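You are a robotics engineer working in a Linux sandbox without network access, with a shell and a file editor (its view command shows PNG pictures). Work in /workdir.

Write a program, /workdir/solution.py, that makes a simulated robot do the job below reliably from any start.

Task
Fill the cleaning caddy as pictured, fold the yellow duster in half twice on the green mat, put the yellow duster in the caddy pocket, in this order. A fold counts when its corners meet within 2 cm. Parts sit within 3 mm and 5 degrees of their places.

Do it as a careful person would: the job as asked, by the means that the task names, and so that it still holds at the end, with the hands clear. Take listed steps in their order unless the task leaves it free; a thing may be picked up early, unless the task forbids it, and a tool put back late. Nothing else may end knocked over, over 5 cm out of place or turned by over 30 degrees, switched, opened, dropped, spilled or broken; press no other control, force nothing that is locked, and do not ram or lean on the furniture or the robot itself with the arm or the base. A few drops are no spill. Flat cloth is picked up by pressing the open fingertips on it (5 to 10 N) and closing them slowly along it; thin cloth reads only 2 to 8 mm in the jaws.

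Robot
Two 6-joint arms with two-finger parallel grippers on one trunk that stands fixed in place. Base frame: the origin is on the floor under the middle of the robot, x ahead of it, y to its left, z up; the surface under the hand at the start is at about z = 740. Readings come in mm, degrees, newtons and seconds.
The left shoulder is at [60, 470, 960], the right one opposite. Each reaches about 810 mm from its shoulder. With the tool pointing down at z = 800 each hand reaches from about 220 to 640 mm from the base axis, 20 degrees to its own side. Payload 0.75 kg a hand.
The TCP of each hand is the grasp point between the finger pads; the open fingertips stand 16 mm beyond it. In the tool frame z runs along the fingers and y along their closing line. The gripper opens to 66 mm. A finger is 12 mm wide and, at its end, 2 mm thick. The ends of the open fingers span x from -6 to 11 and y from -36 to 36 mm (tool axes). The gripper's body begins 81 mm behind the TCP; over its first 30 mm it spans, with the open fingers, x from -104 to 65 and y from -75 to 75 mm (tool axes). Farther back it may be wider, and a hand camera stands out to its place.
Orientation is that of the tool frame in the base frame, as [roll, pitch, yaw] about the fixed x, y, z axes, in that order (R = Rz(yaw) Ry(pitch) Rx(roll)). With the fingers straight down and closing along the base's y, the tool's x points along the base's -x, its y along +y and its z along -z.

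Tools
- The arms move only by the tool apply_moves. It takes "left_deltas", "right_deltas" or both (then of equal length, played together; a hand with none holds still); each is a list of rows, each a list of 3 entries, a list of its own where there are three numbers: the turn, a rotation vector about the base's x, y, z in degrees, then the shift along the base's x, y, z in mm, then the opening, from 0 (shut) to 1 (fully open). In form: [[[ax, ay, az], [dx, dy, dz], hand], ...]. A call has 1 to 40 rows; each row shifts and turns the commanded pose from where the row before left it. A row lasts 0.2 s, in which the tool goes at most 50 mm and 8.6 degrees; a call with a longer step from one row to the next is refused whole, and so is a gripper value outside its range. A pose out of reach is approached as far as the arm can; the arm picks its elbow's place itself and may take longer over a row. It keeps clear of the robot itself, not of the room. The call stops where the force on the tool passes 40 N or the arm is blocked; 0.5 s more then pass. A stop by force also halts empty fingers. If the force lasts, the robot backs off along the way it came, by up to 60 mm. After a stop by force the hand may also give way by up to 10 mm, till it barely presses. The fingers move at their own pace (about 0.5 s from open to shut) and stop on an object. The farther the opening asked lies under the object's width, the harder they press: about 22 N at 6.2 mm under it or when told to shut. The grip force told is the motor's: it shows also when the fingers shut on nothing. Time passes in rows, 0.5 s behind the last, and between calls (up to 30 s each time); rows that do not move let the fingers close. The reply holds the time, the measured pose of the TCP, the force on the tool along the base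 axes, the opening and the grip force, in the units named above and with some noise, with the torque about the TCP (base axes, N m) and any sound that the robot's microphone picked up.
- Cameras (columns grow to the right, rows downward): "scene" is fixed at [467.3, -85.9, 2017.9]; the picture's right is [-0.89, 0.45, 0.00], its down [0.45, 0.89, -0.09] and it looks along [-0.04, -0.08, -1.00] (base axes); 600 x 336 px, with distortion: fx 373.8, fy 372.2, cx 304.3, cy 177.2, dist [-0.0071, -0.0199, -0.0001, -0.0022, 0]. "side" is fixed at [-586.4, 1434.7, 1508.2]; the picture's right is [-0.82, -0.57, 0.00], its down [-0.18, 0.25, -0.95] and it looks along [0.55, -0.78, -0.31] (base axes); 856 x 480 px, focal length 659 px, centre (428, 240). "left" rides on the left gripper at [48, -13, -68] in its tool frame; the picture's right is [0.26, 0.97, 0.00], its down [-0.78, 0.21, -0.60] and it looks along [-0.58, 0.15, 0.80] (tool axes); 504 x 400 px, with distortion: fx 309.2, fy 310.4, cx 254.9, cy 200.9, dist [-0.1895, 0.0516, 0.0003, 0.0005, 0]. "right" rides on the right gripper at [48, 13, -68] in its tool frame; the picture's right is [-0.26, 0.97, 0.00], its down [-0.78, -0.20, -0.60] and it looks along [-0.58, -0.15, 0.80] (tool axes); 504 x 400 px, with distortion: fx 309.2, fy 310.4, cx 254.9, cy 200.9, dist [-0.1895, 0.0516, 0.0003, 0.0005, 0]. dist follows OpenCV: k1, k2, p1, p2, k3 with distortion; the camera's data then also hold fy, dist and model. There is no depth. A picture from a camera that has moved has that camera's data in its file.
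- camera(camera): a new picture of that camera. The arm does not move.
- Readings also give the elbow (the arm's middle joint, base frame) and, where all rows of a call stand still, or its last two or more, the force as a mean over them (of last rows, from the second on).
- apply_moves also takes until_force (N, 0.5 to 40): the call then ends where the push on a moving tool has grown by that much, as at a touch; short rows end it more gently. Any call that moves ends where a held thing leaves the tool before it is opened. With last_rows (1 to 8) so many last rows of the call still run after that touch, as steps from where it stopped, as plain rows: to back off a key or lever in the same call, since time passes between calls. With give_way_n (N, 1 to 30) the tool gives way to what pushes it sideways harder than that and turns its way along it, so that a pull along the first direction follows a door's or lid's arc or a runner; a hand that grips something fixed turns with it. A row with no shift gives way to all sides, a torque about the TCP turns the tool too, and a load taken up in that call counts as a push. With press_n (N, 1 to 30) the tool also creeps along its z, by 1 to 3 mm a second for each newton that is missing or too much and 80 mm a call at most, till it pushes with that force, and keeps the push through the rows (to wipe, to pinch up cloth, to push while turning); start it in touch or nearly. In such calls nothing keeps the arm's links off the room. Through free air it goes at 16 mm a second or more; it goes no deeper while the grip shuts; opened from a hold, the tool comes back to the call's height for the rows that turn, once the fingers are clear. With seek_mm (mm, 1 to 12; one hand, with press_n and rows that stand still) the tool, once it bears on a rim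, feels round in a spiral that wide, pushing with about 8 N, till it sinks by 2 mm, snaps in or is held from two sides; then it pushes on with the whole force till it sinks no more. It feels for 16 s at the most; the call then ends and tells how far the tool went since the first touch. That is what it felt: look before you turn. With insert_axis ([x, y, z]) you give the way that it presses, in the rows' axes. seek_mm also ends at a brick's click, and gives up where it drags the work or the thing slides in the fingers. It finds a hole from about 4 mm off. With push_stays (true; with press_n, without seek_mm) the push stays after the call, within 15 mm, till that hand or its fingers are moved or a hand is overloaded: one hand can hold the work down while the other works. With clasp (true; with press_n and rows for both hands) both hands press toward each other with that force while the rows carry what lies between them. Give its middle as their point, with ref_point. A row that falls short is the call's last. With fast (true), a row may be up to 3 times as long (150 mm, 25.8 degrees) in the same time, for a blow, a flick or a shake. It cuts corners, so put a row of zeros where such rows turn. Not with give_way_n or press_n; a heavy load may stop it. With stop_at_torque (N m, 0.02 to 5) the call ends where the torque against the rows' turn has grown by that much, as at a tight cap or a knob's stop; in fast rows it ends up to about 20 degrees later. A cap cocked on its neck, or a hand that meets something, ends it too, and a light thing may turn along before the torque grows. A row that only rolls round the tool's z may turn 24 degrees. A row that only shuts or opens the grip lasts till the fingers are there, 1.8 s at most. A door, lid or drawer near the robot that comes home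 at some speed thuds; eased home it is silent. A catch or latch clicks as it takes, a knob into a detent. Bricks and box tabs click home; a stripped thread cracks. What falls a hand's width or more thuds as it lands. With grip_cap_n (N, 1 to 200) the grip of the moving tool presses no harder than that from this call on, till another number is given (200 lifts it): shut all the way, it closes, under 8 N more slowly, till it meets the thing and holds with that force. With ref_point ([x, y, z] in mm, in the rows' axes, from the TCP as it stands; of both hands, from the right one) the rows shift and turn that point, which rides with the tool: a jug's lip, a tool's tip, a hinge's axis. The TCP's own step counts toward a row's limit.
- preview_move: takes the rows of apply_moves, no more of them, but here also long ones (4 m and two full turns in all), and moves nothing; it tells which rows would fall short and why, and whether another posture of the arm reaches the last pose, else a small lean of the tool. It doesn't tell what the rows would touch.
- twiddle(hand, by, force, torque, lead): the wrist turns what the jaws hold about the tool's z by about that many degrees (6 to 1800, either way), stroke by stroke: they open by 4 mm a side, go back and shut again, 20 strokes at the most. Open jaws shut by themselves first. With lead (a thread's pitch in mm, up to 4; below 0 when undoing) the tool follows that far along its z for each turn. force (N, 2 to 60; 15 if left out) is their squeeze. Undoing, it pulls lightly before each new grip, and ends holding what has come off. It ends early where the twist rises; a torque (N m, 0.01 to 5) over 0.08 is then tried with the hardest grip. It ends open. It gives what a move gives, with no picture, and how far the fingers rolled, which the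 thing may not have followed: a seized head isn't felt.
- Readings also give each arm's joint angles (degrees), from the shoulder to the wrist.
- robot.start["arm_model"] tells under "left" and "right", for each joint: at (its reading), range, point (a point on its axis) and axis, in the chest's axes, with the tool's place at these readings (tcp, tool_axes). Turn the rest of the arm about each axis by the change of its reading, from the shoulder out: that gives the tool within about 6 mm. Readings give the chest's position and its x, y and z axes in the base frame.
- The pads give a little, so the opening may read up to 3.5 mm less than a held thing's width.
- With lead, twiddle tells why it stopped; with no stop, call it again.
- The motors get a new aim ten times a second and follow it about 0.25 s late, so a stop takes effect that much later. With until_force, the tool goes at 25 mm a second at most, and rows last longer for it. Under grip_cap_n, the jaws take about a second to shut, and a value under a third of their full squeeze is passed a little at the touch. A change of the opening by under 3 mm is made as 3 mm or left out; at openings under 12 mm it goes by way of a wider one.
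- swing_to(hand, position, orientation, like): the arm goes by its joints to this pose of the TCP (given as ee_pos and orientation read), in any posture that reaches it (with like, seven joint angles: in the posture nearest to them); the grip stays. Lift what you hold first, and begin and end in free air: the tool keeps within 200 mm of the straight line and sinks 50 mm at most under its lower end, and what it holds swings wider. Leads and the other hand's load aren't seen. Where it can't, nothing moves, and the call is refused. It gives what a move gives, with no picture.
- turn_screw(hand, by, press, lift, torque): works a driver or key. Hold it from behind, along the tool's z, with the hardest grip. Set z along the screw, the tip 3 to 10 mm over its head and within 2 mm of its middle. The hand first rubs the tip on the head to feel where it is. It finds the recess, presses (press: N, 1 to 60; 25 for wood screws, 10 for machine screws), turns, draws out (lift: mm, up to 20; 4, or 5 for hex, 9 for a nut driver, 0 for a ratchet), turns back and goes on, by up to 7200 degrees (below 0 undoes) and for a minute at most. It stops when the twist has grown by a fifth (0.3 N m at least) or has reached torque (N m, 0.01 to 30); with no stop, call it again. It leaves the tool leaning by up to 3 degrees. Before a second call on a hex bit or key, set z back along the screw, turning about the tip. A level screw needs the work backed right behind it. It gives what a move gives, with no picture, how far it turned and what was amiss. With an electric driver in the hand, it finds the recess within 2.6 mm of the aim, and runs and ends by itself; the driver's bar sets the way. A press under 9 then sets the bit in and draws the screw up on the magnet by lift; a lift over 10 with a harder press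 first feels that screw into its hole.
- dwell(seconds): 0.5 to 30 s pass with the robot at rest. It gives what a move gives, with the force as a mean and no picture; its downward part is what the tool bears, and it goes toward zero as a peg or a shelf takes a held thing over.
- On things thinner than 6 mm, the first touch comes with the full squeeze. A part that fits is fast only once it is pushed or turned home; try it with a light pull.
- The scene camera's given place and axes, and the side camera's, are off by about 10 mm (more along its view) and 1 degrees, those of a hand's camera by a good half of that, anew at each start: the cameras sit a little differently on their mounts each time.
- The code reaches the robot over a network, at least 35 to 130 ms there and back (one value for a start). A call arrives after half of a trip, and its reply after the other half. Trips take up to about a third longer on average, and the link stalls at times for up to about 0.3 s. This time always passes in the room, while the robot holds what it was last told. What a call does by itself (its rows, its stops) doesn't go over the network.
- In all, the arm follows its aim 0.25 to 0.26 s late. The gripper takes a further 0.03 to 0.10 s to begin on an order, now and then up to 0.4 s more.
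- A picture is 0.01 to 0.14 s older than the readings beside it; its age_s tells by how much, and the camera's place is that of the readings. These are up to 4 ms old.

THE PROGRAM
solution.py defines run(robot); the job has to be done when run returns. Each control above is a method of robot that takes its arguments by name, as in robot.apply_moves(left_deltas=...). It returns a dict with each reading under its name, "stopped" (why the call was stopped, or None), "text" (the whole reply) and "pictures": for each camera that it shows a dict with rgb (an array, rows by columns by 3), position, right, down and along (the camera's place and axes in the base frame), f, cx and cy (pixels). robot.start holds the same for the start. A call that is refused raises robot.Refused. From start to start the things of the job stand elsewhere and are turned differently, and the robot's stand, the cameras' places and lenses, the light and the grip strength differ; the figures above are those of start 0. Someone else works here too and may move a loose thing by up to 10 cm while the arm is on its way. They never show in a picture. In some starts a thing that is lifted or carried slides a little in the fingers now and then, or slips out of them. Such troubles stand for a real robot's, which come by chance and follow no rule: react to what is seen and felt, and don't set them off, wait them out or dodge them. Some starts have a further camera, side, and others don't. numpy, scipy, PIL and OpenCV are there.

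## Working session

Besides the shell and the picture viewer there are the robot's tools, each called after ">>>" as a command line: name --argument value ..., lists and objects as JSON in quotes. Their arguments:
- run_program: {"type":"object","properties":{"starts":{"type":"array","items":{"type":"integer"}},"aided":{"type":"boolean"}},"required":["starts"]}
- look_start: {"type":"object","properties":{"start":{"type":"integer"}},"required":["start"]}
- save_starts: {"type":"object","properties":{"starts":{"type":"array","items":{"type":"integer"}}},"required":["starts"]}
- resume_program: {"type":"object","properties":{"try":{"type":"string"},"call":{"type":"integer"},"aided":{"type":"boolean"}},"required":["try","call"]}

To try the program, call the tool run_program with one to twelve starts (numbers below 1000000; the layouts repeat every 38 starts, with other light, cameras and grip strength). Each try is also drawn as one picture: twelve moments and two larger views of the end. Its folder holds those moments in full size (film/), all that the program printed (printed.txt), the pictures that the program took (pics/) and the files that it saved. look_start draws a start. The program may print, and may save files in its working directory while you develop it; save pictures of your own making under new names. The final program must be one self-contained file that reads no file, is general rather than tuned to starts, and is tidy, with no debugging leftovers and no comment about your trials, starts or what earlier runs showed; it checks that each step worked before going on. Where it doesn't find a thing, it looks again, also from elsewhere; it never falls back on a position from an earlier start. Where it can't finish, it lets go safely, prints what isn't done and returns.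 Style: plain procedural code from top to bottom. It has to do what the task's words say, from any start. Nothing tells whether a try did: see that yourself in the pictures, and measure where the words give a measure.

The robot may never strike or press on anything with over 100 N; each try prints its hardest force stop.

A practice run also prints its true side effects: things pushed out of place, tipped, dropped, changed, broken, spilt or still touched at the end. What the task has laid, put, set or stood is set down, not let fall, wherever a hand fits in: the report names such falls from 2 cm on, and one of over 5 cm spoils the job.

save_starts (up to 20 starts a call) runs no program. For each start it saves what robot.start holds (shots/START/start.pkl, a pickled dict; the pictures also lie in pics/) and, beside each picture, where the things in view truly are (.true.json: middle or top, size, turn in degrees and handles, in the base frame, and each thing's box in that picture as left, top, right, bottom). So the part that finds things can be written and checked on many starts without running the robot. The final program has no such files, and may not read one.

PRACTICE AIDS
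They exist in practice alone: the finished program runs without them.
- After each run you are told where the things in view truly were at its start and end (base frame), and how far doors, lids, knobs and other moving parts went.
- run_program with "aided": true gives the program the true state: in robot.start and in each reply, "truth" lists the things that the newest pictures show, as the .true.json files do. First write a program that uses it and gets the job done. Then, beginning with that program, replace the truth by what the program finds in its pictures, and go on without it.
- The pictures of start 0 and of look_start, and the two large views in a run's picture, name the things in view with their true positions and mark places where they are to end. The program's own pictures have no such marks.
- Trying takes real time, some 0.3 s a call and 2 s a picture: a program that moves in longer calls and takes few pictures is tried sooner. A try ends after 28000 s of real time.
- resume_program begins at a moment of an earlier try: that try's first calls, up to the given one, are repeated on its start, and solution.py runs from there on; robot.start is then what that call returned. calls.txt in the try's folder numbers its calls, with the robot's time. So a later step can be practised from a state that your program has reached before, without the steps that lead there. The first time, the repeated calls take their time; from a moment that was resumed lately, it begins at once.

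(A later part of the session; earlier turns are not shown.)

```bash
cd /workdir; ls; ls src; wc -l src/*.py; cat src/p9*.py
```

```text
__pycache__
an2.py
b1.py
b2.py
b3.py
b4.py
build.sh
cad.py
cadgeo.pkl
dev.py
e0.py
e1.py
e10.py
e11.py
e12.py
e13.py
e14.py
e15.py
e16.py
e17.py
e18.py
e19.py
e2.py
e20.py
e21.py
e22.py
e23.py
e24.py
e25.py
e26.py
e3.py
e30.py
e31.py
e32.py
e33.py
e34.py
e35.py
e36.py
e37.py
e38.py
e39.py
e4.py
e40.py
e41.py
e42.py
e43.py
e44.py
e45.py
e46.py
e5.py
e6.py
e7.py
e8.py
e9.py
ed.py
errfit.py
head.py
kin.py
mkhold.py
mont.py
pics
plot.py
poses0.pkl
poses41.pkl
poses49.pkl
poses66.pkl
poses97.pkl
runs
sheet.py
shots
solution.py
src
src_bak_065
src_bak_ctx10
src_bak_ctx11
src_bak_ctx12
src_bak_ctx13
src_bak_ctx14
src_bak_ctx6
src_bak_ctx7
src_bak_ctx8
src_bak_ctx9
start0
t1.py
t_31.py
t_all.py
t_ap.py
t_b.py
t_bias.py
t_bl.py
t_bx.py
t_c.py
t_c2.py
t_cad.py
t_cad2.py
t_cal.py
t_cal2.py
t_ck.py
t_cl.py
t_col.py
t_col2.py
t_ctl.py
t_d.py
t_dr.py
t_drift.py
t_dry.py
t_dry2.py
t_ds.py
t_e.py
t_el.py
t_ev.py
t_f.py
t_f2.py
t_far.py
t_fe.py
t_fs.py
t_g.py
t_hand.py
t_hold.py
t_hv.py
t_in.py
t_j.py
t_k.py
t_k.sh
t_l.sh
t_lead.py
t_leaf.py
t_lift.py
t_lift2.py
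t_lip.py
t_ls.py
t_m.py
t_m.sh
t_model.py
t_mv.py
t_new.py
t_off.py
t_p3.py
t_part.py
t_pin.py
t_pk.py
t_pl2.py
t_pl3.py
t_pl4.py
t_plan.py
t_prof.py
t_prof2.py
t_prof3.py
t_q.py
t_r.py
t_r1s.py
t_r2.py
t_r2s.py
t_r3.py
t_r3s.py
t_reach.py
t_rl.py
t_room.py
t_s.py
t_sd.py
t_set.py
t_sp.py
t_st.py
t_static.py
t_tip.py
t_top.py
t_tr.py
t_two.py
t_two2.py
t_u.py
t_u2.py
t_v.py
t_v2.py
t_v3.py
t_v4.py
t_v5.py
t_v6.py
t_v7.py
t_x.py
t_y.py
t_yel.py
t_z.py
v
vis.py
x_cloth.py
old_p7.txt
p1_base.py
p2_calib.py
p3_room.py
p4_parts.py
p5_caddy.py
p6_plan.py
p7_find.py
p8_handle.py
p9_cloth.py
x_log.py
   377 src/p1_base.py
   131 src/p2_calib.py
   138 src/p3_room.py
   269 src/p4_parts.py
    81 src/p5_caddy.py
   124 src/p6_plan.py
   212 src/p7_find.py
   375 src/p8_handle.py
   419 src/p9_cloth.py
   158 src/x_log.py
  2284 total


# ---------------------------------------------------------------- handling the duster

JOINT_GIVE = np.array([.45, .28, .2, .2, .1, .2])  # degrees for each N m
DUSTER_HALF = 141.
CFG = {'step': 15, 'last': 18, 'h0': 4.4, 'h1': 4.2, 'least': 11, 'again': 0, 'catch': 4}  # DEV
# For folding: the opening and the force (N) with which the fingertips come down on the duster.
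PINCH_GAP, PINCH_PRESS = 41., 6.5
# For carrying: the same, how far in from its edge the folded duster is held, and how far it then hangs down.
EDGE_GAP, EDGE_PRESS, BITE, HANGING = 60., 5., 52., 102.


def cloth_in_view(bot):
    """A level grid of points over the table, and at which of them the scene camera sees the duster's yellow."""
    grid, view = ground((150, -750), (900, 400), 1., MAT_TOP + 3), look(bot, 'scene')
    rgb = sample(view['rgb'], project(view, grid))
    red, blue = ratios(rgb)
    yellow = (red > .97) & (red < 1.65) & (blue < .47) & (rgb[..., 0] > 60)
    yellow &= rgb[..., 0] - rgb[..., 2] > .42 * np.percentile(np.r_[rgb[yellow, 0], 0], 70)
    mask = cv2.morphologyEx(np.uint8(yellow), cv2.MORPH_OPEN, np.ones((3, 3)))
    return grid, cv2.morphologyEx(mask, cv2.MORPH_CLOSE, np.ones((15, 15)))


def corners_of(outline):
    """The near left, near right, far right and far left corners of an outline."""
    angle = wrap(cv2.minAreaRect(np.float32(outline[:, :2]))[2], 90)
    reaches = [outline @ rot_z(angle + diagonal)[:, 0] for diagonal in (135, 225, 315, 45)]
    return np.array([outline[reach > reach.max() - 1.5].mean(0) for reach in reaches])


def see_duster(bot):
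    """Note the duster's outline, corners and size, and the directions away from the robot and to the left along its edges."""
    park(bot, HANDS, obstacles(bot))
    grid, mask = cloth_in_view(bot)
    contour = max(cv2.findContours(mask, cv2.RETR_EXTERNAL, cv2.CHAIN_APPROX_NONE)[0], key=cv2.contourArea, default=[])
    if len(contour) < 200:
        raise Trouble('the duster cannot be found')
    outline = grid[contour[:, 0, 1], contour[:, 0, 0]]
    corners = corners_of(outline)
    left = unit(corners[0] - corners[1] + corners[3] - corners[2])
    bot['duster'] = {'mask': mask, 'outline': outline, 'corners': corners, 'left': left, 'away': np.cross(left, UP),
                     'sides': norm(corners - np.roll(corners, 1, 0)), 'area': cv2.contourArea(contour)}
    say('seen', bot['duster']['sides'].round().astype(int), '%.3f' % (bot['duster']['area'] / 282 ** 2))  # DEV
    return bot['duster']


def fingertip(R):
    """The middle between the fingertips' lowest points, in the tool frame."""
    return np.multiply.outer(2.5 + 6 * np.clip(-4 * R[..., 2, 0], -1, 1), [1, 0, 0]) + [0, 0, 16]


def pose_at(station):
    """The tool's pose at a station: the fingertips' point, the heading along which they close, the lean that way, tilt and roll."""
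    towards, lean, tilt, roll = station.T[3:]
    R = rot_z(towards) @ rot_y(lean) @ tool_frame(-90, tilt, roll)
    return station[..., :3] - np.einsum('...ij,...j', R, fingertip(R)), R


def courses(hand, ways, upright):
    """Costs and stations, cheapest first, of taking a hand through these (point, heading, lean, leeway).

    Each course has one roll and one tilt. So many first stations stay upright, by choice with the camera on the outer side."""
    holds = np.array([(tilt, roll) for roll in (0, 180) for tilt in range(-54, 55, 3)])
    total, stations, rolls = np.abs(holds[:, 0]) / 10 + upright * holds[:, 1] / 180, [], []
    for k, (point, towards, lean, leeway) in enumerate(ways):
        changes = np.arange(-leeway, leeway + 1, 5)
        options = np.array([[(*point, towards, lean + change, tilt * (k >= upright), roll) for change in changes]
                            for tilt, roll in holds])
        q = inverse(hand, *pose_at(options.reshape(-1, 7))).reshape(len(holds), -1, 6)
        room = np.minimum(q - JOINT_LOW, JOINT_HIGH - q).min(-1)
        costs = np.abs(changes) / 15 + 20 / np.maximum(room, 1) + (q[..., 5] / 120) ** 2 + (q[..., 3] / 70) ** 2
        costs[room < 3] = np.inf
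        best = np.arange(len(holds)), costs.argmin(1)
        total += costs[best] / len(ways)
        stations.append(options[best])
        rolls.append(q[best][:, 5])
    total[np.abs(np.diff(rolls, axis=0)).max(0) > 150] = np.inf
    return [(total[i], np.array(stations)[:, i]) for i in np.argsort(total) if total[i] < np.inf]


def room_between(left, right):
    """How far apart the two hands stay at their stations."""
    left, right = ([p + np.concatenate([finger_points(40), BODY[hand]]) @ R.T for p, R in zip(*pose_at(stations))]
                   for hand, stations in zip(HANDS, (left, right)))
    return min(cKDTree(a).query(b)[0].min() for a, b in zip(left, right))


def plan_stations(bot, ways, gap, upright=0):
    """The cost of taking one or both hands along their ways, clear of things and of each other, and the stations for it."""
    solids, options = obstacles(bot), {hand: courses(hand, ways[hand], upright) for hand in ways}

    @cache
    def tightness(hand, i):
        poses = enumerate(zip(*pose_at(options[hand][i][1])))
        free = min(clearance(hand, p + 12 * UP, R, 15 if k else gap, solids) for k, (p, R) in poses)
        return 10 / free if free > 3 else np.inf

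    best = (np.inf, None)
    for choice in sorted(product(*(range(len(found)) for found in options.values())),
                         key=lambda choice: sum(options[hand][i][0] for hand, i in zip(ways, choice))):
        total = sum(options[hand][i][0] for hand, i in zip(ways, choice))
        if total >= best[0]:
            break
        plan = {hand: options[hand][i][1] for hand, i in zip(ways, choice)}
        total += sum(tightness(hand, i) for hand, i in zip(ways, choice))
        if len(plan) == 2 and total < best[0]:
            room = room_between(plan['left'], plan['right'])
            total += max(0, 60 - room) / 15 if room > 25 else np.inf
        if total < best[0]:
            best = (total, plan)
    return best


def guide(bot, plan, part=slice(None), pace=8.):
    """Guide one or both hands, in step, along a rounded line through a part of their stations; after a stop, go on once."""
    stations = np.stack([plan[hand][part] for hand in plan], 1)
    for _ in range(3):
        cuts = np.stack([.75 * stations[:-1] + .25 * stations[1:], .25 * stations[:-1] + .75 * stations[1:]], 1)
        stations = np.concatenate([stations[:1], *cuts, stations[-1:]])
    lengths = np.r_[0, np.cumsum(norm(np.diff(stations[..., :4], axis=0)).max(1))]
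    along = np.r_[steps(int(lengths[-1] / pace) + 1), 1, 1] * lengths[-1]
    paths = {hand: inverse(hand, *pose_at(np.array([np.interp(along, lengths, column) for column in stations[:, i].T]).T))
             for i, hand in enumerate(plan)}
    try:
        follow(bot, paths)
    except Trouble as trouble:
        say('lead stopped', trouble)  # DEV
        if min(bot[hand]['gap'] for hand in plan) < 1:
            raise
        reached = np.argmin(sum(norm(paths[hand] - joints(bot, hand)) for hand in plan))
        follow(bot, {hand: paths[hand][reached:] for hand in plan})


def pressing_aim(bot, hand, p, R, force):
    """The command with which a hand at this pose bears straight down with a force."""
    q = reading_for(hand, p, R, bot[hand]['errors'])
    heights = [compose(forward(hand, q + step), (fingertip(R), R))[0][2] for step in np.vstack([np.eye(6), np.zeros(6)]) / 100]
    torques = force * np.degrees(heights[6] - np.array(heights[:6])) / 10
    leads = friction_leads(q)
    return q + np.where(np.arange(6) == 1, leads[1], leads.mean(0)) + JOINT_GIVE * torques


def poise(bot, plan, gap):
    """Bring the open fingertips just over their first stations, and check that the duster has stayed in its place."""
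    tools = {hand: pose_at(plan[hand][0]) for hand in plan}
    for hand, (p, R) in tools.items():
        travel(bot, hand, raised(hand, p, R, p[2] + 40), obstacles(bot), gap=gap)
    follow(bot, {hand: line(hand, pose(bot, hand), (p + 5 * UP, R), 8) for hand, (p, R) in tools.items()})
    stray = np.sum(cloth_in_view(bot)[1] > cv2.dilate(bot['duster']['mask'], np.ones((13, 13))))
    say('stray', stray)  # DEV
    if stray > 500:
        raise Trouble('the duster is not where it was')


def bear_down(bot, stations, openings, forces):
    """Play rows in which the fingertips press on the cloth at these stations; tells whether they were played to the end."""
    aims = {hand: [pressing_aim(bot, hand, *pose_at(station), force) for station, force in zip(stations[hand], forces)]
            for hand in stations}
    try:
        play(bot, aims, {hand: np.array(openings) / FULL_OPENING for hand in stations})
    except Trouble as trouble:
        say('pinch stopped', str(trouble)[:70])  # DEV
        if 'left the tool' not in str(trouble):
            raise
        return False
    return True


def alight(bot, plan):
    for hand in plan:
        p, R = pose_at(plan[hand][0])
        settle(bot, hand, p + 5 * UP, R, 1.5)


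def pinch(bot, plan):
    """Press both hands' fingertips on the cloth at their first stations, and close them slowly."""
    alight(bot, plan)
    openings = np.r_[[PINCH_GAP] * 5, np.linspace(PINCH_GAP, 14, 8), [0] * 4]
    forces = PINCH_PRESS * np.r_[0, .3, .6, [1] * 12, .4, 0]
    for _ in range(4):
        if bear_down(bot, {hand: [plan[hand][0]] * len(forces) for hand in plan}, openings, forces):
            break
        openings = np.minimum(openings, min(bot[hand]['gap'] for hand in plan))
    say('gaps', *[bot[h]['gap'] for h in plan])  # DEV


def check_pinch(bot, hand, layers):
    """A pleat of each layer adds to the opening."""
    if not .2 + 1.1 * layers < bot[hand]['gap'] < 12:
        raise Trouble(f'the {hand} hand has not got hold of the duster')


def draping(end, towards, leans):
    """The ways of a hand that trails hanging cloth along a heading and lays it down, till it is over a point."""
    return [(end - rot_z(towards)[:, 0] * back + up * UP, towards, leans[0] + (leans[1] - leans[0]) * share, leeway)
            for back, up, share, leeway in ((196, 150, 0, 15), (176, 120, 0, 15), (112, 104, .2, 20),
                                            (52, 60, .8, 30), (12, 14, 1, 30), (0, 11, 1, 30))]


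def release(bot, hands, away):
    follow(bot, {hand: [joints(bot, hand)] * 2 for hand in hands}, {hand: [.25, .4] for hand in hands})
    poses = {hand: pose(bot, hand) for hand in hands}
    follow(bot, {hand: line(hand, (p, R), raised(hand, p + 15 * away, R, p[2] + 70), 8) for hand, (p, R) in poses.items()})


def edge_point(outline, near, inward, inset):
    """The point so far inside an outline, on the line through a point near its edge."""
    beside = outline[np.abs((outline - near) @ np.cross(UP, inward)) < 6]
    return near + inward * (np.min((beside - near) @ inward) + inset)


def plan_halving(bot, points, across, crease, towards, slack, leans):
    """Stations for lifting the duster at two points till it hangs doubled, and laying it down with its crease at a place."""
    middle = (points['left'] + points['right']) / 2
    reins = {hand: at_height(p - middle, 0) - slack / 2 * unit(p - middle) for hand, p in points.items()}
    lifted = middle + 145 * UP
    for shift, swing in ((0, 0), (-20, 0), (20, 15), (-20, -15)):
        laying = draping(crease + [shift, 0, 0], towards + swing, leans)
        turning = [(lifted + (laying[0][0] - lifted) * share, across + (towards + swing - across) * share, 0, 30)
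                   for share in (0, .25, .5, .75)]
        ways = {hand: [(p, across, 0, 0)] + [(point + rot_z(ahead - across) @ reins[hand], ahead, *leaning)
                                             for point, ahead, *leaning in turning + laying] for hand, p in points.items()}
        plan = plan_stations(bot, ways, PINCH_GAP)[1]
        if plan:
            say('plan room %.0f' % (room_between(plan['left'], plan['right'])), *[plan[h][-1, 5:] for h in HANDS], *[plan[h][:, 4].astype(int) for h in HANDS])  # DEV
            return plan
    raise DeadEnd('the duster lies out of the reach of both hands')


def halve(bot, plan, layers):
    pinch(bot, plan)
    for hand in HANDS:
        check_pinch(bot, hand, layers[hand])
    guide(bot, plan, slice(6), 9)
    guide(bot, plan, slice(5, None), 7)
    release(bot, HANDS, rot_z(plan['left'][-1, 3])[:, 0])


def fold_once(bot, duster):
    """Fold the duster so that its far half, whose edge bulges, lies underneath and shows as a lip."""
    middle, (x, y, _) = at_height(duster['corners'].mean(0), CLOTH_TOP), bot['mat']
    points = {hand: middle - SENSE[hand] * duster['left'] * (DUSTER_HALF - 9) for hand in HANDS}
    crease = np.array([max(430, x - 40), max(-106, np.clip(-80, y - 45, y + 29)), MAT_TOP])
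    plan = plan_halving(bot, points, heading(duster['away']), crease, -5, 4, (45, 25))
    poise(bot, plan, PINCH_GAP)
    halve(bot, plan, {'left': 1, 'right': 1})
    say('R1', fold_report(bot))  # DEV


def fold_again(bot, duster):
    """Fold the doubled duster: one hand pinches both layers at the lip, the other one the top layer near the crease."""
    away, (x, y, _) = duster['away'], bot['mat']
    lip = at_height(edge_point(duster['outline'], duster['corners'][:2].mean(0), away, 12), MAT_TOP + 2)
    points = {'left': lip, 'right': at_height(edge_point(duster['outline'], lip, -away, 30), MAT_TOP + 4)}
    crease = np.array([max(410, x - 25), np.clip(-100, y - 65, y + 110), MAT_TOP])
    plan = plan_halving(bot, points, heading(duster['left']), crease, 20, 0, (50, 25))
    poise(bot, plan, PINCH_GAP)
    # The top layer's edge shows as a dark line; the fingertips have to come down just short of it.
    view, strip = look(bot, 'left'), ground((-6, -12), (11, 13), .5, 0)
    green = sample(view['rgb'][..., 1], project(view, lip + strip @ rot_z(heading(away)).T))
    short = strip[green.mean(1).argmin(), 0, 0] - 3
    say('edge', short)  # DEV
    plan['left'][:, :3] -= short * rot_z(plan['left'][:, 3])[..., 1]
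    halve(bot, plan, {'left': 2, 'right': 1})


def over_parts(bot, point):
    """A point, raised till the folded duster that hangs from it is clear of the parts."""
    tops = [p + R[:, 2] * height_of(PARTS[name]) for name, (p, R) in bot['parts'].items()]
    return at_height(point, max([point[2]] + [top[2] + HANGING + 25 - norm((top - point)[:2]) for top in tops]))


def edge_lean(opening):
    """The lean with which the inner finger rests on the folded duster, and the outer one on the mat beside it."""
    return np.degrees(np.arcsin(np.interp(opening, [14, 60], [CFG['h1'], CFG['h0']]) / max(opening, CFG['least'])))


def plan_pocketing(bot, held, outward):
    """Stations for pinching the folded duster's open edge, carrying it hanging and laying it along a side of the pocket."""
    pocket, across, best = bot['caddy'][0] + bot['caddy'][1] @ POCKET, heading(outward), (np.inf, None)
    lifted = held - outward * 60 + (HANGING + 35) * UP
    lifting = [(held + outward * EDGE_GAP / 2, across, edge_lean(EDGE_GAP), 0), (held - outward * 25 + 70 * UP, across, 15, 0),
               (lifted, across, 0, 30)]
    for askew in (0, -8, 8):
        for quarter in (0, 90, 180, 270):
            swing = wrap(heading(bot['caddy'][1][:, 0]) + quarter + askew - across)
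            laying = [(pocket + rot_z(swing) @ outward * ahead + up * UP, across + swing, lean, 35) for ahead, up, lean in
                      ((-73, 162, 0), (-73, 120, 0), (-66, 88, 10), (-34, 78, 15), (4, 45, 20), (12, 37, 25), (22, 30, 25))]
            carrying = [(over_parts(bot, lifted + (laying[0][0] - lifted) * share), across + swing * share, 0, 35)
                        for share in (.2, .4, .6, .8)]
            cost, plan = plan_stations(bot, {'right': lifting + carrying + laying}, EDGE_GAP, 2)
            best = min(best, (cost + abs(swing) / 90, plan), key=lambda option: option[0])
        if best[1]:
            say('plan3 %.1f' % best[0], best[1]['right'][-1, 3:].round())  # DEV
            return best[1]
    raise DeadEnd('the pocket is out of reach')


def gather(bot, plan, held, outward):
    """Pleat the folded duster's edge: the inner finger pins it down while the outer one pushes it up along the mat.

    The outer finger tends to stick, so each stroke is short and starts from where the hand has got to; for the last, it stays.
    """
    def station(opening, middle):
        return np.r_[held + outward * middle, heading(outward), edge_lean(opening), plan['right'][0, 5:]]

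    alight(bot, plan)
    bear_down(bot, {'right': [plan['right'][0]] * 5}, [EDGE_GAP] * 5, EDGE_PRESS * np.array([0, .3, .6, 1, 1]))
    again = CFG['again']  # DEV
    for _ in range(9):
        gap, (p, R) = bot['right']['gap'], pose(bot, 'right')
        lag = (p + R @ fingertip(R) - held) @ outward - gap / 2
        say('stage g%.0f lag%.0f' % (gap, lag), np.sort([(p + R @ (fingertip(R) + [0, s * gap / 2, 0]))[2] - 742 for s in (-1, 1)]), 'F%.0f' % norm(bot['right']['force']))  # DEV
        if gap > CFG['last'] + 5:
            goal = max(gap - CFG['step'], CFG['last'])
            shares = np.linspace(0, 1, int((gap - goal) / 4) + 2)
            openings = gap + (goal - gap) * shares
            stations = [station(opening, lag - min(lag, CFG['catch']) * share + opening / 2) for opening, share in zip(openings, shares)]
            bear_down(bot, {'right': stations}, openings, [EDGE_PRESS] * len(shares))
            continue
        openings = np.r_[np.arange(gap, 13, -4), [0] * 5]
        stations = [station(opening, lag + gap - max(opening, 6) / 2) for opening in openings]
        plan['right'][0] = stations[-1]
        if bear_down(bot, {'right': stations}, openings, EDGE_PRESS * np.r_[[1] * (len(openings) - 2), .4, 0]):
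            say('stage end g%.1f F%.0f' % (bot['right']['gap'], norm(bot['right']['force'])))  # DEV
            if bot['right']['gap'] > 6 and again:  # DEV
                again -= 1  # DEV
                bear_down(bot, {'right': [station(14, lag + gap - 7)] * 3}, [14] * 3, [EDGE_PRESS] * 3)  # DEV
                continue  # DEV
            return
    raise Trouble("the fingers don't close on the duster")


def drop_edge(bot, outward):
    """Open the right hand so that its outer finger leaves the duster's edge room to sink down."""
    p, R = pose(bot, 'right')
    follow(bot, {'right': [inverse('right', p + outward * aside, R) for aside in (8, 12, 12)]}, {'right': [.9]})
    move(bot, 'right', *raised('right', p + outward * 12, R, p[2] + 70), 8)


def put_in_pocket(bot, duster):
    """Carry the folded duster by all four layers at the middle of its near edge, so that they stay together."""
    outward = -duster['away']
    held = at_height(edge_point(duster['outline'], duster['corners'][:2].mean(0), -outward, BITE), MAT_TOP + 3)
    plan = plan_pocketing(bot, held, outward)
    poise(bot, plan, EDGE_GAP)
    gather(bot, plan, held, outward)
    look(bot, 'right')  # DEV
    check_pinch(bot, 'right', 2)
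    guide(bot, plan, slice(2))
    view, beneath = look(bot, 'right'), ground((4, -40), (25, -17), 2., 0) @ rot_z(heading(outward)).T
    if plan['right'][0, 6]:
        beneath = 42 * outward - beneath
    bare = is_mat(sample(view['rgb'], project(view, at_height(held, MAT_TOP) + beneath))).mean()
    say('under %.2f' % bare, (true_corners(bot)[:, 2] - 742).round() if TRUTH else '', bot['right']['gap'])  # DEV
    if bare < .15:
        guide(bot, {'right': plan['right'][1::-1] + np.r_[6 * UP - 10 * outward, 0, 0, 0, 0]})
        drop_edge(bot, outward)
        raise Trouble("the duster's lowest layer was not caught")
    guide(bot, plan, slice(1, 8), 10)
    look(bot, 'right')  # DEV
    say('hang', (true_corners(bot)[:, 2] - tip_of(bot, 'right')[2]).round() if TRUTH else '', bot['right']['gap'])  # DEV
    guide(bot, plan, slice(7, None), 7)
    drop_edge(bot, rot_z(plan['right'][-1, 3])[:, 0])
    say('R3', corner_report(bot))  # DEV


def overhang(bot, points):
    """How far the outermost of these points lies beyond the pocket's walls; below 0 if all are inside."""
    p, R = bot['caddy']
    return np.abs((points - p) @ R - POCKET)[..., :2].max() - POCKET_HALF


def free_hands(bot):
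    """After a mishap: let go of the duster, and lift the hands."""
    low = [hand for hand in HANDS if norm(pose(bot, hand)[0] - parking_pose(hand)[0]) > 50]
    if low:
        release(bot, low, np.zeros(3))


def advance_duster(bot):
    """Fold the duster or put it away, going by how large it looks; tells if it lies folded in the pocket."""
    duster = see_duster(bot)
    layers = 4 * DUSTER_HALF ** 2 / duster['area']
    say('R', corner_report(bot), 'overhang %.0f' % overhang(bot, duster['outline']))  # DEV
    if overhang(bot, duster['outline'].mean(0)) < 0:
        if layers < 2.7 or overhang(bot, duster['outline']) > 10:
            raise DeadEnd('the duster does not lie neatly in the pocket')
        return True
    TAG[0] = 'yellow duster %d' % (1 if layers < 1.4 else 2 if layers < 2.7 else 3)  # DEV
    (fold_once if layers < 1.4 else fold_again if layers < 2.7 else put_in_pocket)(bot, duster)
    return False


# ---------------------------------------------------------------- the job

def finish(bot):
    """Leave both hands empty and parked."""
    empty_hands(bot)
    park(bot, HANDS, obstacles(bot) + unexplored(bot))
    return True


def run(robot):
    bot = wake(robot)
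    BOT.append(bot)  # DEV
    if not persist(lambda: get_bearings(bot), lambda: None, 3):
        print('Not done: the caddy is not filled, and the duster is neither folded nor put away.')
        return
    fill_caddy(bot)
    missing = [name for name in PARTS if name not in bot['filled']]
    if missing:
        print(f'Not done: the caddy lacks the {", the ".join(missing)}; the duster is neither folded nor put away.')
    elif persist(lambda: advance_duster(bot), lambda: free_hands(bot), 10):
        print('Done: the caddy is filled, and the duster lies folded in its pocket.')
    else:
        print('Not done: the duster does not lie folded in the pocket.')
    persist(lambda: finish(bot), lambda: None, 3)
```

```bash
cd /workdir; diff -r src_bak_065 src | head -400; cat build.sh; cat e46.py; cat e45.py
```

```text
diff -r src_bak_065/p1_base.py src/p1_base.py
243,245c243,246
< def row_between(hand, q, q_next, grip):
<     (p, R), (p_next, R_next) = forward(hand, q), forward(hand, q_next)
<     return [turn_of(R_next @ R.T).tolist(), (p_next - p).tolist(), float(grip)]
---
> def rows_between(hand, q, q_next, count):
>     """The turns and shifts that take the command from one set of joint angles to another in so many rows."""
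>     poses = [forward(hand, between) for between in np.linspace(q, q_next, count + 1)]
>     return np.array([(turn_of(R_next @ R.T), p_next - p) for (p, R), (p_next, R_next) in zip(poses, poses[1:])])
260,261c261,265
<         whole = [row_between(hand, last[hand], goal[hand], 0) for hand in aims]
<         parts = int(max(1, np.ceil(max(max(norm(spin) / 8, norm(shift) / 46) for spin, shift, _ in whole))))
---
>         parts, excess = 0, 2
>         while excess > 1:
>             parts += 1
>             moves = {hand: rows_between(hand, last[hand], goal[hand], parts) for hand in aims}
>             excess = max(np.max(norm(moves[hand]) / [8.2, 47]) for hand in aims)
264,266c268,269
<                 bot[hand]['grip'] = grips[hand][min(i, len(grips[hand]) - 1)]
<             between = np.linspace(last[hand], goal[hand], parts + 1)
<             rows[hand] += [row_between(hand, a, b, bot[hand]['grip']) for a, b in zip(between, between[1:])]
---
>                 bot[hand]['grip'] = float(np.clip(grips[hand][min(i, len(grips[hand]) - 1)], 0, 1))
>             rows[hand] += [[*row, bot[hand]['grip']] for row in moves[hand].tolist()]
diff -r src_bak_065/p9_cloth.py src/p9_cloth.py
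6a7
> CFG = {'step': 15, 'last': 18, 'h0': 4.4, 'h1': 4.2, 'least': 11, 'again': 0, 'catch': 4}  # DEV
155,156c156,170
< def pinch(bot, plan, gap, press, drift=0):
<     """Press the fingertips on the cloth at their first stations and close them by steps, while these change by a drift."""
---
> def bear_down(bot, stations, openings, forces):
>     """Play rows in which the fingertips press on the cloth at these stations; tells whether they were played to the end."""
>     aims = {hand: [pressing_aim(bot, hand, *pose_at(station), force) for station, force in zip(stations[hand], forces)]
>             for hand in stations}
>     try:
>         play(bot, aims, {hand: np.array(openings) / FULL_OPENING for hand in stations})
>     except Trouble as trouble:
>         say('pinch stopped', str(trouble)[:70])  # DEV
>         if 'left the tool' not in str(trouble):
>             raise
>         return False
>     return True
> 
> 
> def alight(bot, plan):
160,161c174,180
<     openings = np.r_[[gap] * 5, np.linspace(gap, 14, 8), [0] * 4]
<     forces = press * np.r_[0, .3, .6, [1] * (len(openings) - 5), .4, 0]
---
> 
> 
> def pinch(bot, plan):
>     """Press both hands' fingertips on the cloth at their first stations, and close them slowly."""
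>     alight(bot, plan)
>     openings = np.r_[[PINCH_GAP] * 5, np.linspace(PINCH_GAP, 14, 8), [0] * 4]
>     forces = PINCH_PRESS * np.r_[0, .3, .6, [1] * 12, .4, 0]
163,166c182
<         aims = {hand: [pressing_aim(bot, hand, *pose_at(plan[hand][0] + drift * (1 - opening / gap)), force)
<                        for opening, force in zip(openings, forces)] for hand in plan}
<         try:
<             play(bot, aims, {hand: openings / FULL_OPENING for hand in plan})
---
>         if bear_down(bot, {hand: [plan[hand][0]] * len(forces) for hand in plan}, openings, forces):
168,171d183
<         except Trouble as trouble:
<             say('pinch stopped', trouble)  # DEV
<             if 'left the tool' not in str(trouble):
<                 raise
174,175d185
<     for hand in plan:
<         plan[hand][0] += drift
222c232
<     pinch(bot, plan, PINCH_GAP, PINCH_PRESS)
---
>     pinch(bot, plan)
263a274,278
> def edge_lean(opening):
>     """The lean with which the inner finger rests on the folded duster, and the outer one on the mat beside it."""
>     return np.degrees(np.arcsin(np.interp(opening, [14, 60], [CFG['h1'], CFG['h0']]) / max(opening, CFG['least'])))
> 
> 
268,269c283
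<     # With the first lean the inner finger rests on the duster, and the outer one on the mat beside it.
<     lifting = [(held + outward * EDGE_GAP / 2, across, 4.2, 0), (held - outward * 25 + 70 * UP, across, 15, 0),
---
>     lifting = [(held + outward * EDGE_GAP / 2, across, edge_lean(EDGE_GAP), 0), (held - outward * 25 + 70 * UP, across, 15, 0),
285a300,334
> def gather(bot, plan, held, outward):
>     """Pleat the folded duster's edge: the inner finger pins it down while the outer one pushes it up along the mat.
> 
>     The outer finger tends to stick, so each stroke is short and starts from where the hand has got to; for the last, it stays.
>     """
>     def station(opening, middle):
>         return np.r_[held + outward * middle, heading(outward), edge_lean(opening), plan['right'][0, 5:]]
> 
>     alight(bot, plan)
>     bear_down(bot, {'right': [plan['right'][0]] * 5}, [EDGE_GAP] * 5, EDGE_PRESS * np.array([0, .3, .6, 1, 1]))
>     again = CFG['again']  # DEV
>     for _ in range(9):
>         gap, (p, R) = bot['right']['gap'], pose(bot, 'right')
>         lag = (p + R @ fingertip(R) - held) @ outward - gap / 2
>         say('stage g%.0f lag%.0f' % (gap, lag), np.sort([(p + R @ (fingertip(R) + [0, s * gap / 2, 0]))[2] - 742 for s in (-1, 1)]), 'F%.0f' % norm(bot['right']['force']))  # DEV
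>         if gap > CFG['last'] + 5:
>             goal = max(gap - CFG['step'], CFG['last'])
>             shares = np.linspace(0, 1, int((gap - goal) / 4) + 2)
>             openings = gap + (goal - gap) * shares
>             stations = [station(opening, lag - min(lag, CFG['catch']) * share + opening / 2) for opening, share in zip(openings, shares)]
>             bear_down(bot, {'right': stations}, openings, [EDGE_PRESS] * len(shares))
>             continue
>         openings = np.r_[np.arange(gap, 13, -4), [0] * 5]
>         stations = [station(opening, lag + gap - max(opening, 6) / 2) for opening in openings]
>         plan['right'][0] = stations[-1]
>         if bear_down(bot, {'right': stations}, openings, EDGE_PRESS * np.r_[[1] * (len(openings) - 2), .4, 0]):
>             say('stage end g%.1f F%.0f' % (bot['right']['gap'], norm(bot['right']['force'])))  # DEV
>             if bot['right']['gap'] > 6 and again:  # DEV
>                 again -= 1  # DEV
>                 bear_down(bot, {'right': [station(14, lag + gap - 7)] * 3}, [14] * 3, [EDGE_PRESS] * 3)  # DEV
>                 continue  # DEV
>             return
>     raise Trouble("the fingers don't close on the duster")
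> 
> 
299c348,349
<     pinch(bot, plan, EDGE_GAP, EDGE_PRESS, np.r_[-outward * EDGE_GAP / 2, 0, 7, 0, 0])
---
>     gather(bot, plan, held, outward)
>     look(bot, 'right')  # DEV
#!/bin/bash
# build.sh eN.py : experiment build;  build.sh : final build
cd /workdir
if [ -n "$1" ]; then cat src/p*.py src/x_log.py "$@" > solution.py; else cat src/p*.py | grep -v '# DEV$' > solution.py; fi
python3 -m py_compile solution.py && wc -l solution.py


def experiment(bot):
    LIMIT[0] = 400
    k = STARTS.index(START) % 2
    CFG.update([dict(step=15, last=18, again=2), dict(step=32, last=28)][k])
    quick_bearings(bot)
    say('cfg', k)
    persist(lambda: advance_duster(bot), lambda: free_hands(bot), 3)


STARTS = [168, 154, 9, 170, 1028, 1026, 1057, 1032, 1020, 1013, 1029, 1030]


def experiment(bot):
    LIMIT[0] = 400
    k = STARTS.index(START) % 2
    CFG.update(pics=[10, 14, 17], h1=(4.4, 5.2)[k], least=(10.5, 12)[k])
    quick_bearings(bot)
    say('cfg', k)
    persist(lambda: advance_duster(bot), lambda: free_hands(bot), 3)


STARTS = [168, 154, 170, 9, 1026, 1028, 1032, 1057, 1013, 1020, 1030, 162]
```

```bash
cd /workdir; ls runs | tail -4; D=$(ls -d runs/066_* | head -1); awk '/^def pinch/,/^def check_pinch/' $D/solution.py; awk '/^def edge_lean/,/^def plan_pocketing/' $D/solution.py; awk '/^def put_in_pocket/,/^def overhang/' $D/solution.py; sed -n 225,330p src/p1_base.py
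```

```text
067_start154
067_start168
067_start170
067_start9
def pinch(bot, plan, gap, press, drift=lambda opening: 0):
    """Press the fingertips on the cloth at their first stations and close them by steps, while these change by a drift."""
    for hand in plan:
        p, R = pose_at(plan[hand][0])
        settle(bot, hand, p + 5 * UP, R, 1.5)
    openings = np.r_[[gap] * 5, np.linspace(gap, 14, 8 if gap < 50 else CFG['n']), [0] * 4]
    forces = press * np.r_[0, .3, .6, [1] * (len(openings) - 5), .4, 0]
    if gap > 50 and CFG['pics']:  # DEV
        for a, b in zip([0] + CFG['pics'], CFG['pics']):  # DEV
            aims = {hand: [pressing_aim(bot, hand, *pose_at(plan[hand][0] + drift(opening)), force) for opening, force in zip(openings[a:b], forces[a:b])] for hand in plan}  # DEV
            try:  # DEV
                play(bot, aims, {hand: openings[a:b] / FULL_OPENING for hand in plan})  # DEV
            except Trouble as trouble:  # DEV
                say('pinch stopped', trouble)  # DEV
            look(bot, 'right')  # DEV
            p, R = pose(bot, 'right')  # DEV
            say('stage g%.0f' % bot['right']['gap'], np.sort([(p + R @ (fingertip(R) + [0, s * bot['right']['gap'] / 2, 0]))[2] - 742 for s in (-1, 1)]), bot['right']['force'].round())  # DEV
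        openings, forces = openings[b:], forces[b:]  # DEV
    for _ in range(4):
        aims = {hand: [pressing_aim(bot, hand, *pose_at(plan[hand][0] + drift(opening)), force)
                       for opening, force in zip(openings, forces)] for hand in plan}
        try:
            play(bot, aims, {hand: openings / FULL_OPENING for hand in plan})
            break
        except Trouble as trouble:
            say('pinch stopped', trouble)  # DEV
            if 'left the tool' not in str(trouble):
                raise
        openings = np.minimum(openings, min(bot[hand]['gap'] for hand in plan))
    say('gaps', *[bot[h]['gap'] for h in plan])  # DEV
    gap > 50 and look(bot, 'right')  # DEV
    for hand in plan:
        plan[hand][0] += drift(0)


def check_pinch(bot, hand, layers):
def edge_lean(opening):
    """The lean with which the inner finger rests on the folded duster, and the outer one on the mat beside it."""
    return np.degrees(np.arcsin(np.interp(opening, [14, 60], [CFG['h1'], CFG['h0']]) / max(opening, CFG['least'])))


def plan_pocketing(bot, held, outward):
def put_in_pocket(bot, duster):
    """Carry the folded duster by all four layers at the middle of its near edge, so that they stay together."""
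    outward = -duster['away']
    held = at_height(edge_point(duster['outline'], duster['corners'][:2].mean(0), -outward, BITE), MAT_TOP + 3)
    plan = plan_pocketing(bot, held, outward)
    poise(bot, plan, EDGE_GAP)
    pinch(bot, plan, EDGE_GAP, EDGE_PRESS, lambda opening: np.r_[outward * (opening - EDGE_GAP) / 2, 0, edge_lean(opening) - edge_lean(EDGE_GAP), 0, 0])
    check_pinch(bot, 'right', 2)
    guide(bot, plan, slice(2))
    view, beneath = look(bot, 'right'), ground((4, -40), (25, -17), 2., 0) @ rot_z(heading(outward)).T
    if plan['right'][0, 6]:
        beneath = 42 * outward - beneath
    bare = is_mat(sample(view['rgb'], project(view, at_height(held, MAT_TOP) + beneath))).mean()
    say('under %.2f' % bare, (true_corners(bot)[:, 2] - 742).round() if TRUTH else '', bot['right']['gap'])  # DEV
    if bare < .15:
        guide(bot, {'right': plan['right'][1::-1] + np.r_[6 * UP - 10 * outward, 0, 0, 0, 0]})
        drop_edge(bot, outward)
        raise Trouble("the duster's lowest layer was not caught")
    guide(bot, plan, slice(1, 8), 10)
    look(bot, 'right')  # DEV
    say('hang', (true_corners(bot)[:, 2] - tip_of(bot, 'right')[2]).round() if TRUTH else '', bot['right']['gap'])  # DEV
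    guide(bot, plan, slice(7, None), 7)
    drop_edge(bot, rot_z(plan['right'][-1, 3])[:, 0])
    say('R3', corner_report(bot))  # DEV


def overhang(bot, points):
    length = sum(norm(b[0] - a[0]) for a, b in zip(poses, poses[1:]))
    angle = sum(norm(turn_of(b[1] @ a[1].T)) for a, b in zip(poses, poses[1:]))
    return [q + (q_end - q) * t for t in steps(int(max(1, np.ceil(max(length / pace, angle / 12)))))]


def aims_for(hand, arm, path):
    """The commands that make the soft, sticking joints follow a path; the elbow stays bent, lest it snap through."""
    at, aim, aims = arm['read'].copy(), arm['aim'].copy(), []
    for q in path:
        wanted = reading_for(hand, *forward(hand, q), arm['errors'])
        wanted += max(0, JOINT_LOW[2] + 1.5 - wanted[2]) * np.array([0, -.5, 1, 0, -.5, 0])
        moves, leads = np.abs(wanted - at) > .04, friction_leads(wanted)
        aim[moves] = (wanted + np.where(wanted > at, leads[1], leads[0]))[moves]
        at[moves] = wanted[moves]
        aims.append(aim.copy())
    return aims


def rows_between(hand, q, q_next, count):
    """The turns and shifts that take the command from one set of joint angles to another in so many rows."""
    poses = [forward(hand, between) for between in np.linspace(q, q_next, count + 1)]
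    return np.array([(turn_of(R_next @ R.T), p_next - p) for (p, R), (p_next, R_next) in zip(poses, poses[1:])])


def astray(arm):
    """Whether an arm's joints are farther from their command than friction and a touch explain."""
    lead, leads = arm['aim'] - arm['read'], friction_leads(arm['read'])
    return np.max(np.maximum(lead - leads[1], leads[0] - lead) / [1, 1, 1, 2, 2, 2]) > 3


def play(bot, aims, grips=None):
    """Send lists of commanded joint angles, and of openings, to one or both arms."""
    count = max(len(a) for a in aims.values())
    rows, last = {hand: [] for hand in aims}, {hand: bot[hand]['aim'] for hand in aims}
    for i in range(count):
        goal = {hand: aims[hand][min(i, len(aims[hand]) - 1)] for hand in aims}
        parts, excess = 0, 2
        while excess > 1:
            parts += 1
            moves = {hand: rows_between(hand, last[hand], goal[hand], parts) for hand in aims}
            excess = max(np.max(norm(moves[hand]) / [8.2, 47]) for hand in aims)
        for hand in aims:
            if grips and hand in grips:
                bot[hand]['grip'] = float(np.clip(grips[hand][min(i, len(grips[hand]) - 1)], 0, 1))
            rows[hand] += [[*row, bot[hand]['grip']] for row in moves[hand].tolist()]
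        last = goal
    for hand in aims:
        bot[hand]['aim'] = last[hand]
    for first in range(0, len(rows[hand]), 40):
        deltas = {hand + '_deltas': rows[hand][first:first + 40] for hand in aims}
        note_readings(bot, bot['robot'].apply_moves(**deltas))
        if bot['stopped']:
            break
    lost = [hand for hand in aims if bot['stopped'] or astray(bot[hand])]
    short = any(norm(forward(hand, last[hand])[0] - forward(hand, bot[hand]['read'])[0]) > 25 for hand in lost)
    reason = bot['stopped'] or short and 'an arm fell short of its goal'
    for hand in lost:
        say('   anchor', hand, bot[hand]['aim'] - bot[hand]['read'])  # DEV
        anchor(bot, hand)
    if reason:
        raise Trouble(reason)


def follow(bot, paths, grips=None):
    """Lead one or both arms along paths of joint angles."""
    play(bot, {hand: aims_for(hand, bot[hand], paths[hand]) for hand in paths}, grips)


def move(bot, hand, p, R, pace=25.):
    follow(bot, {hand: line(hand, pose(bot, hand), (p, R), pace)})


def settle(bot, hand, p, R, within, tries=3):
    """Nudge the joints until the tool is truly at this pose."""
    arm = bot[hand]
    for _ in range(tries):
        if norm(pose(bot, hand)[0] - p) < within:
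            return
        off = reading_for(hand, p, R, arm['errors']) - arm['read']
        lead, leads = arm['aim'] - arm['read'], friction_leads(arm['read'])
        lead = np.where(off > 0, np.maximum(lead, leads[1] - .1), np.minimum(lead, leads[0] + .1))
        play(bot, {hand: [np.where(np.abs(off) > [.05, .05, .08, .12, .12, .3], arm['read'] + off + lead, arm['aim'])]})


def set_grip(bot, hand, gap, rows=1):
    grips = np.linspace(bot[hand]['grip'], np.clip(gap / FULL_OPENING, 0, 1), rows + 1)[1:]
    play(bot, {hand: [bot[hand]['aim']] * rows}, {hand: grips})


# ---------------------------------------------------------------- seeing

def camera_pose(hand, read, errors):
    p, R = true_pose(hand, read, errors)
    return p + R @ (CAMERA_AT[hand] + errors[6:9]), R @ turn(errors[9:12]) @ turn(CAMERA_TURN[hand])


def place_camera(view, errors):
    p, R = true_pose(view['camera'], view['read'], errors)
    view['p'], view['R'] = camera_pose(view['camera'], view['read'], errors)
    view['mount'] = ((view['p'] - p) @ R, R.T @ view['R'])


def view_of(bot, camera, picture):
    axes = np.array([picture['right'], picture['down'], picture['along']], float).T
    rgb = cv2.GaussianBlur(picture['rgb'].astype(np.float32), (0, 0), .7) * bot['gains'].get(camera, 1)
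    view = {'camera': camera, 'rgb': rgb,
```

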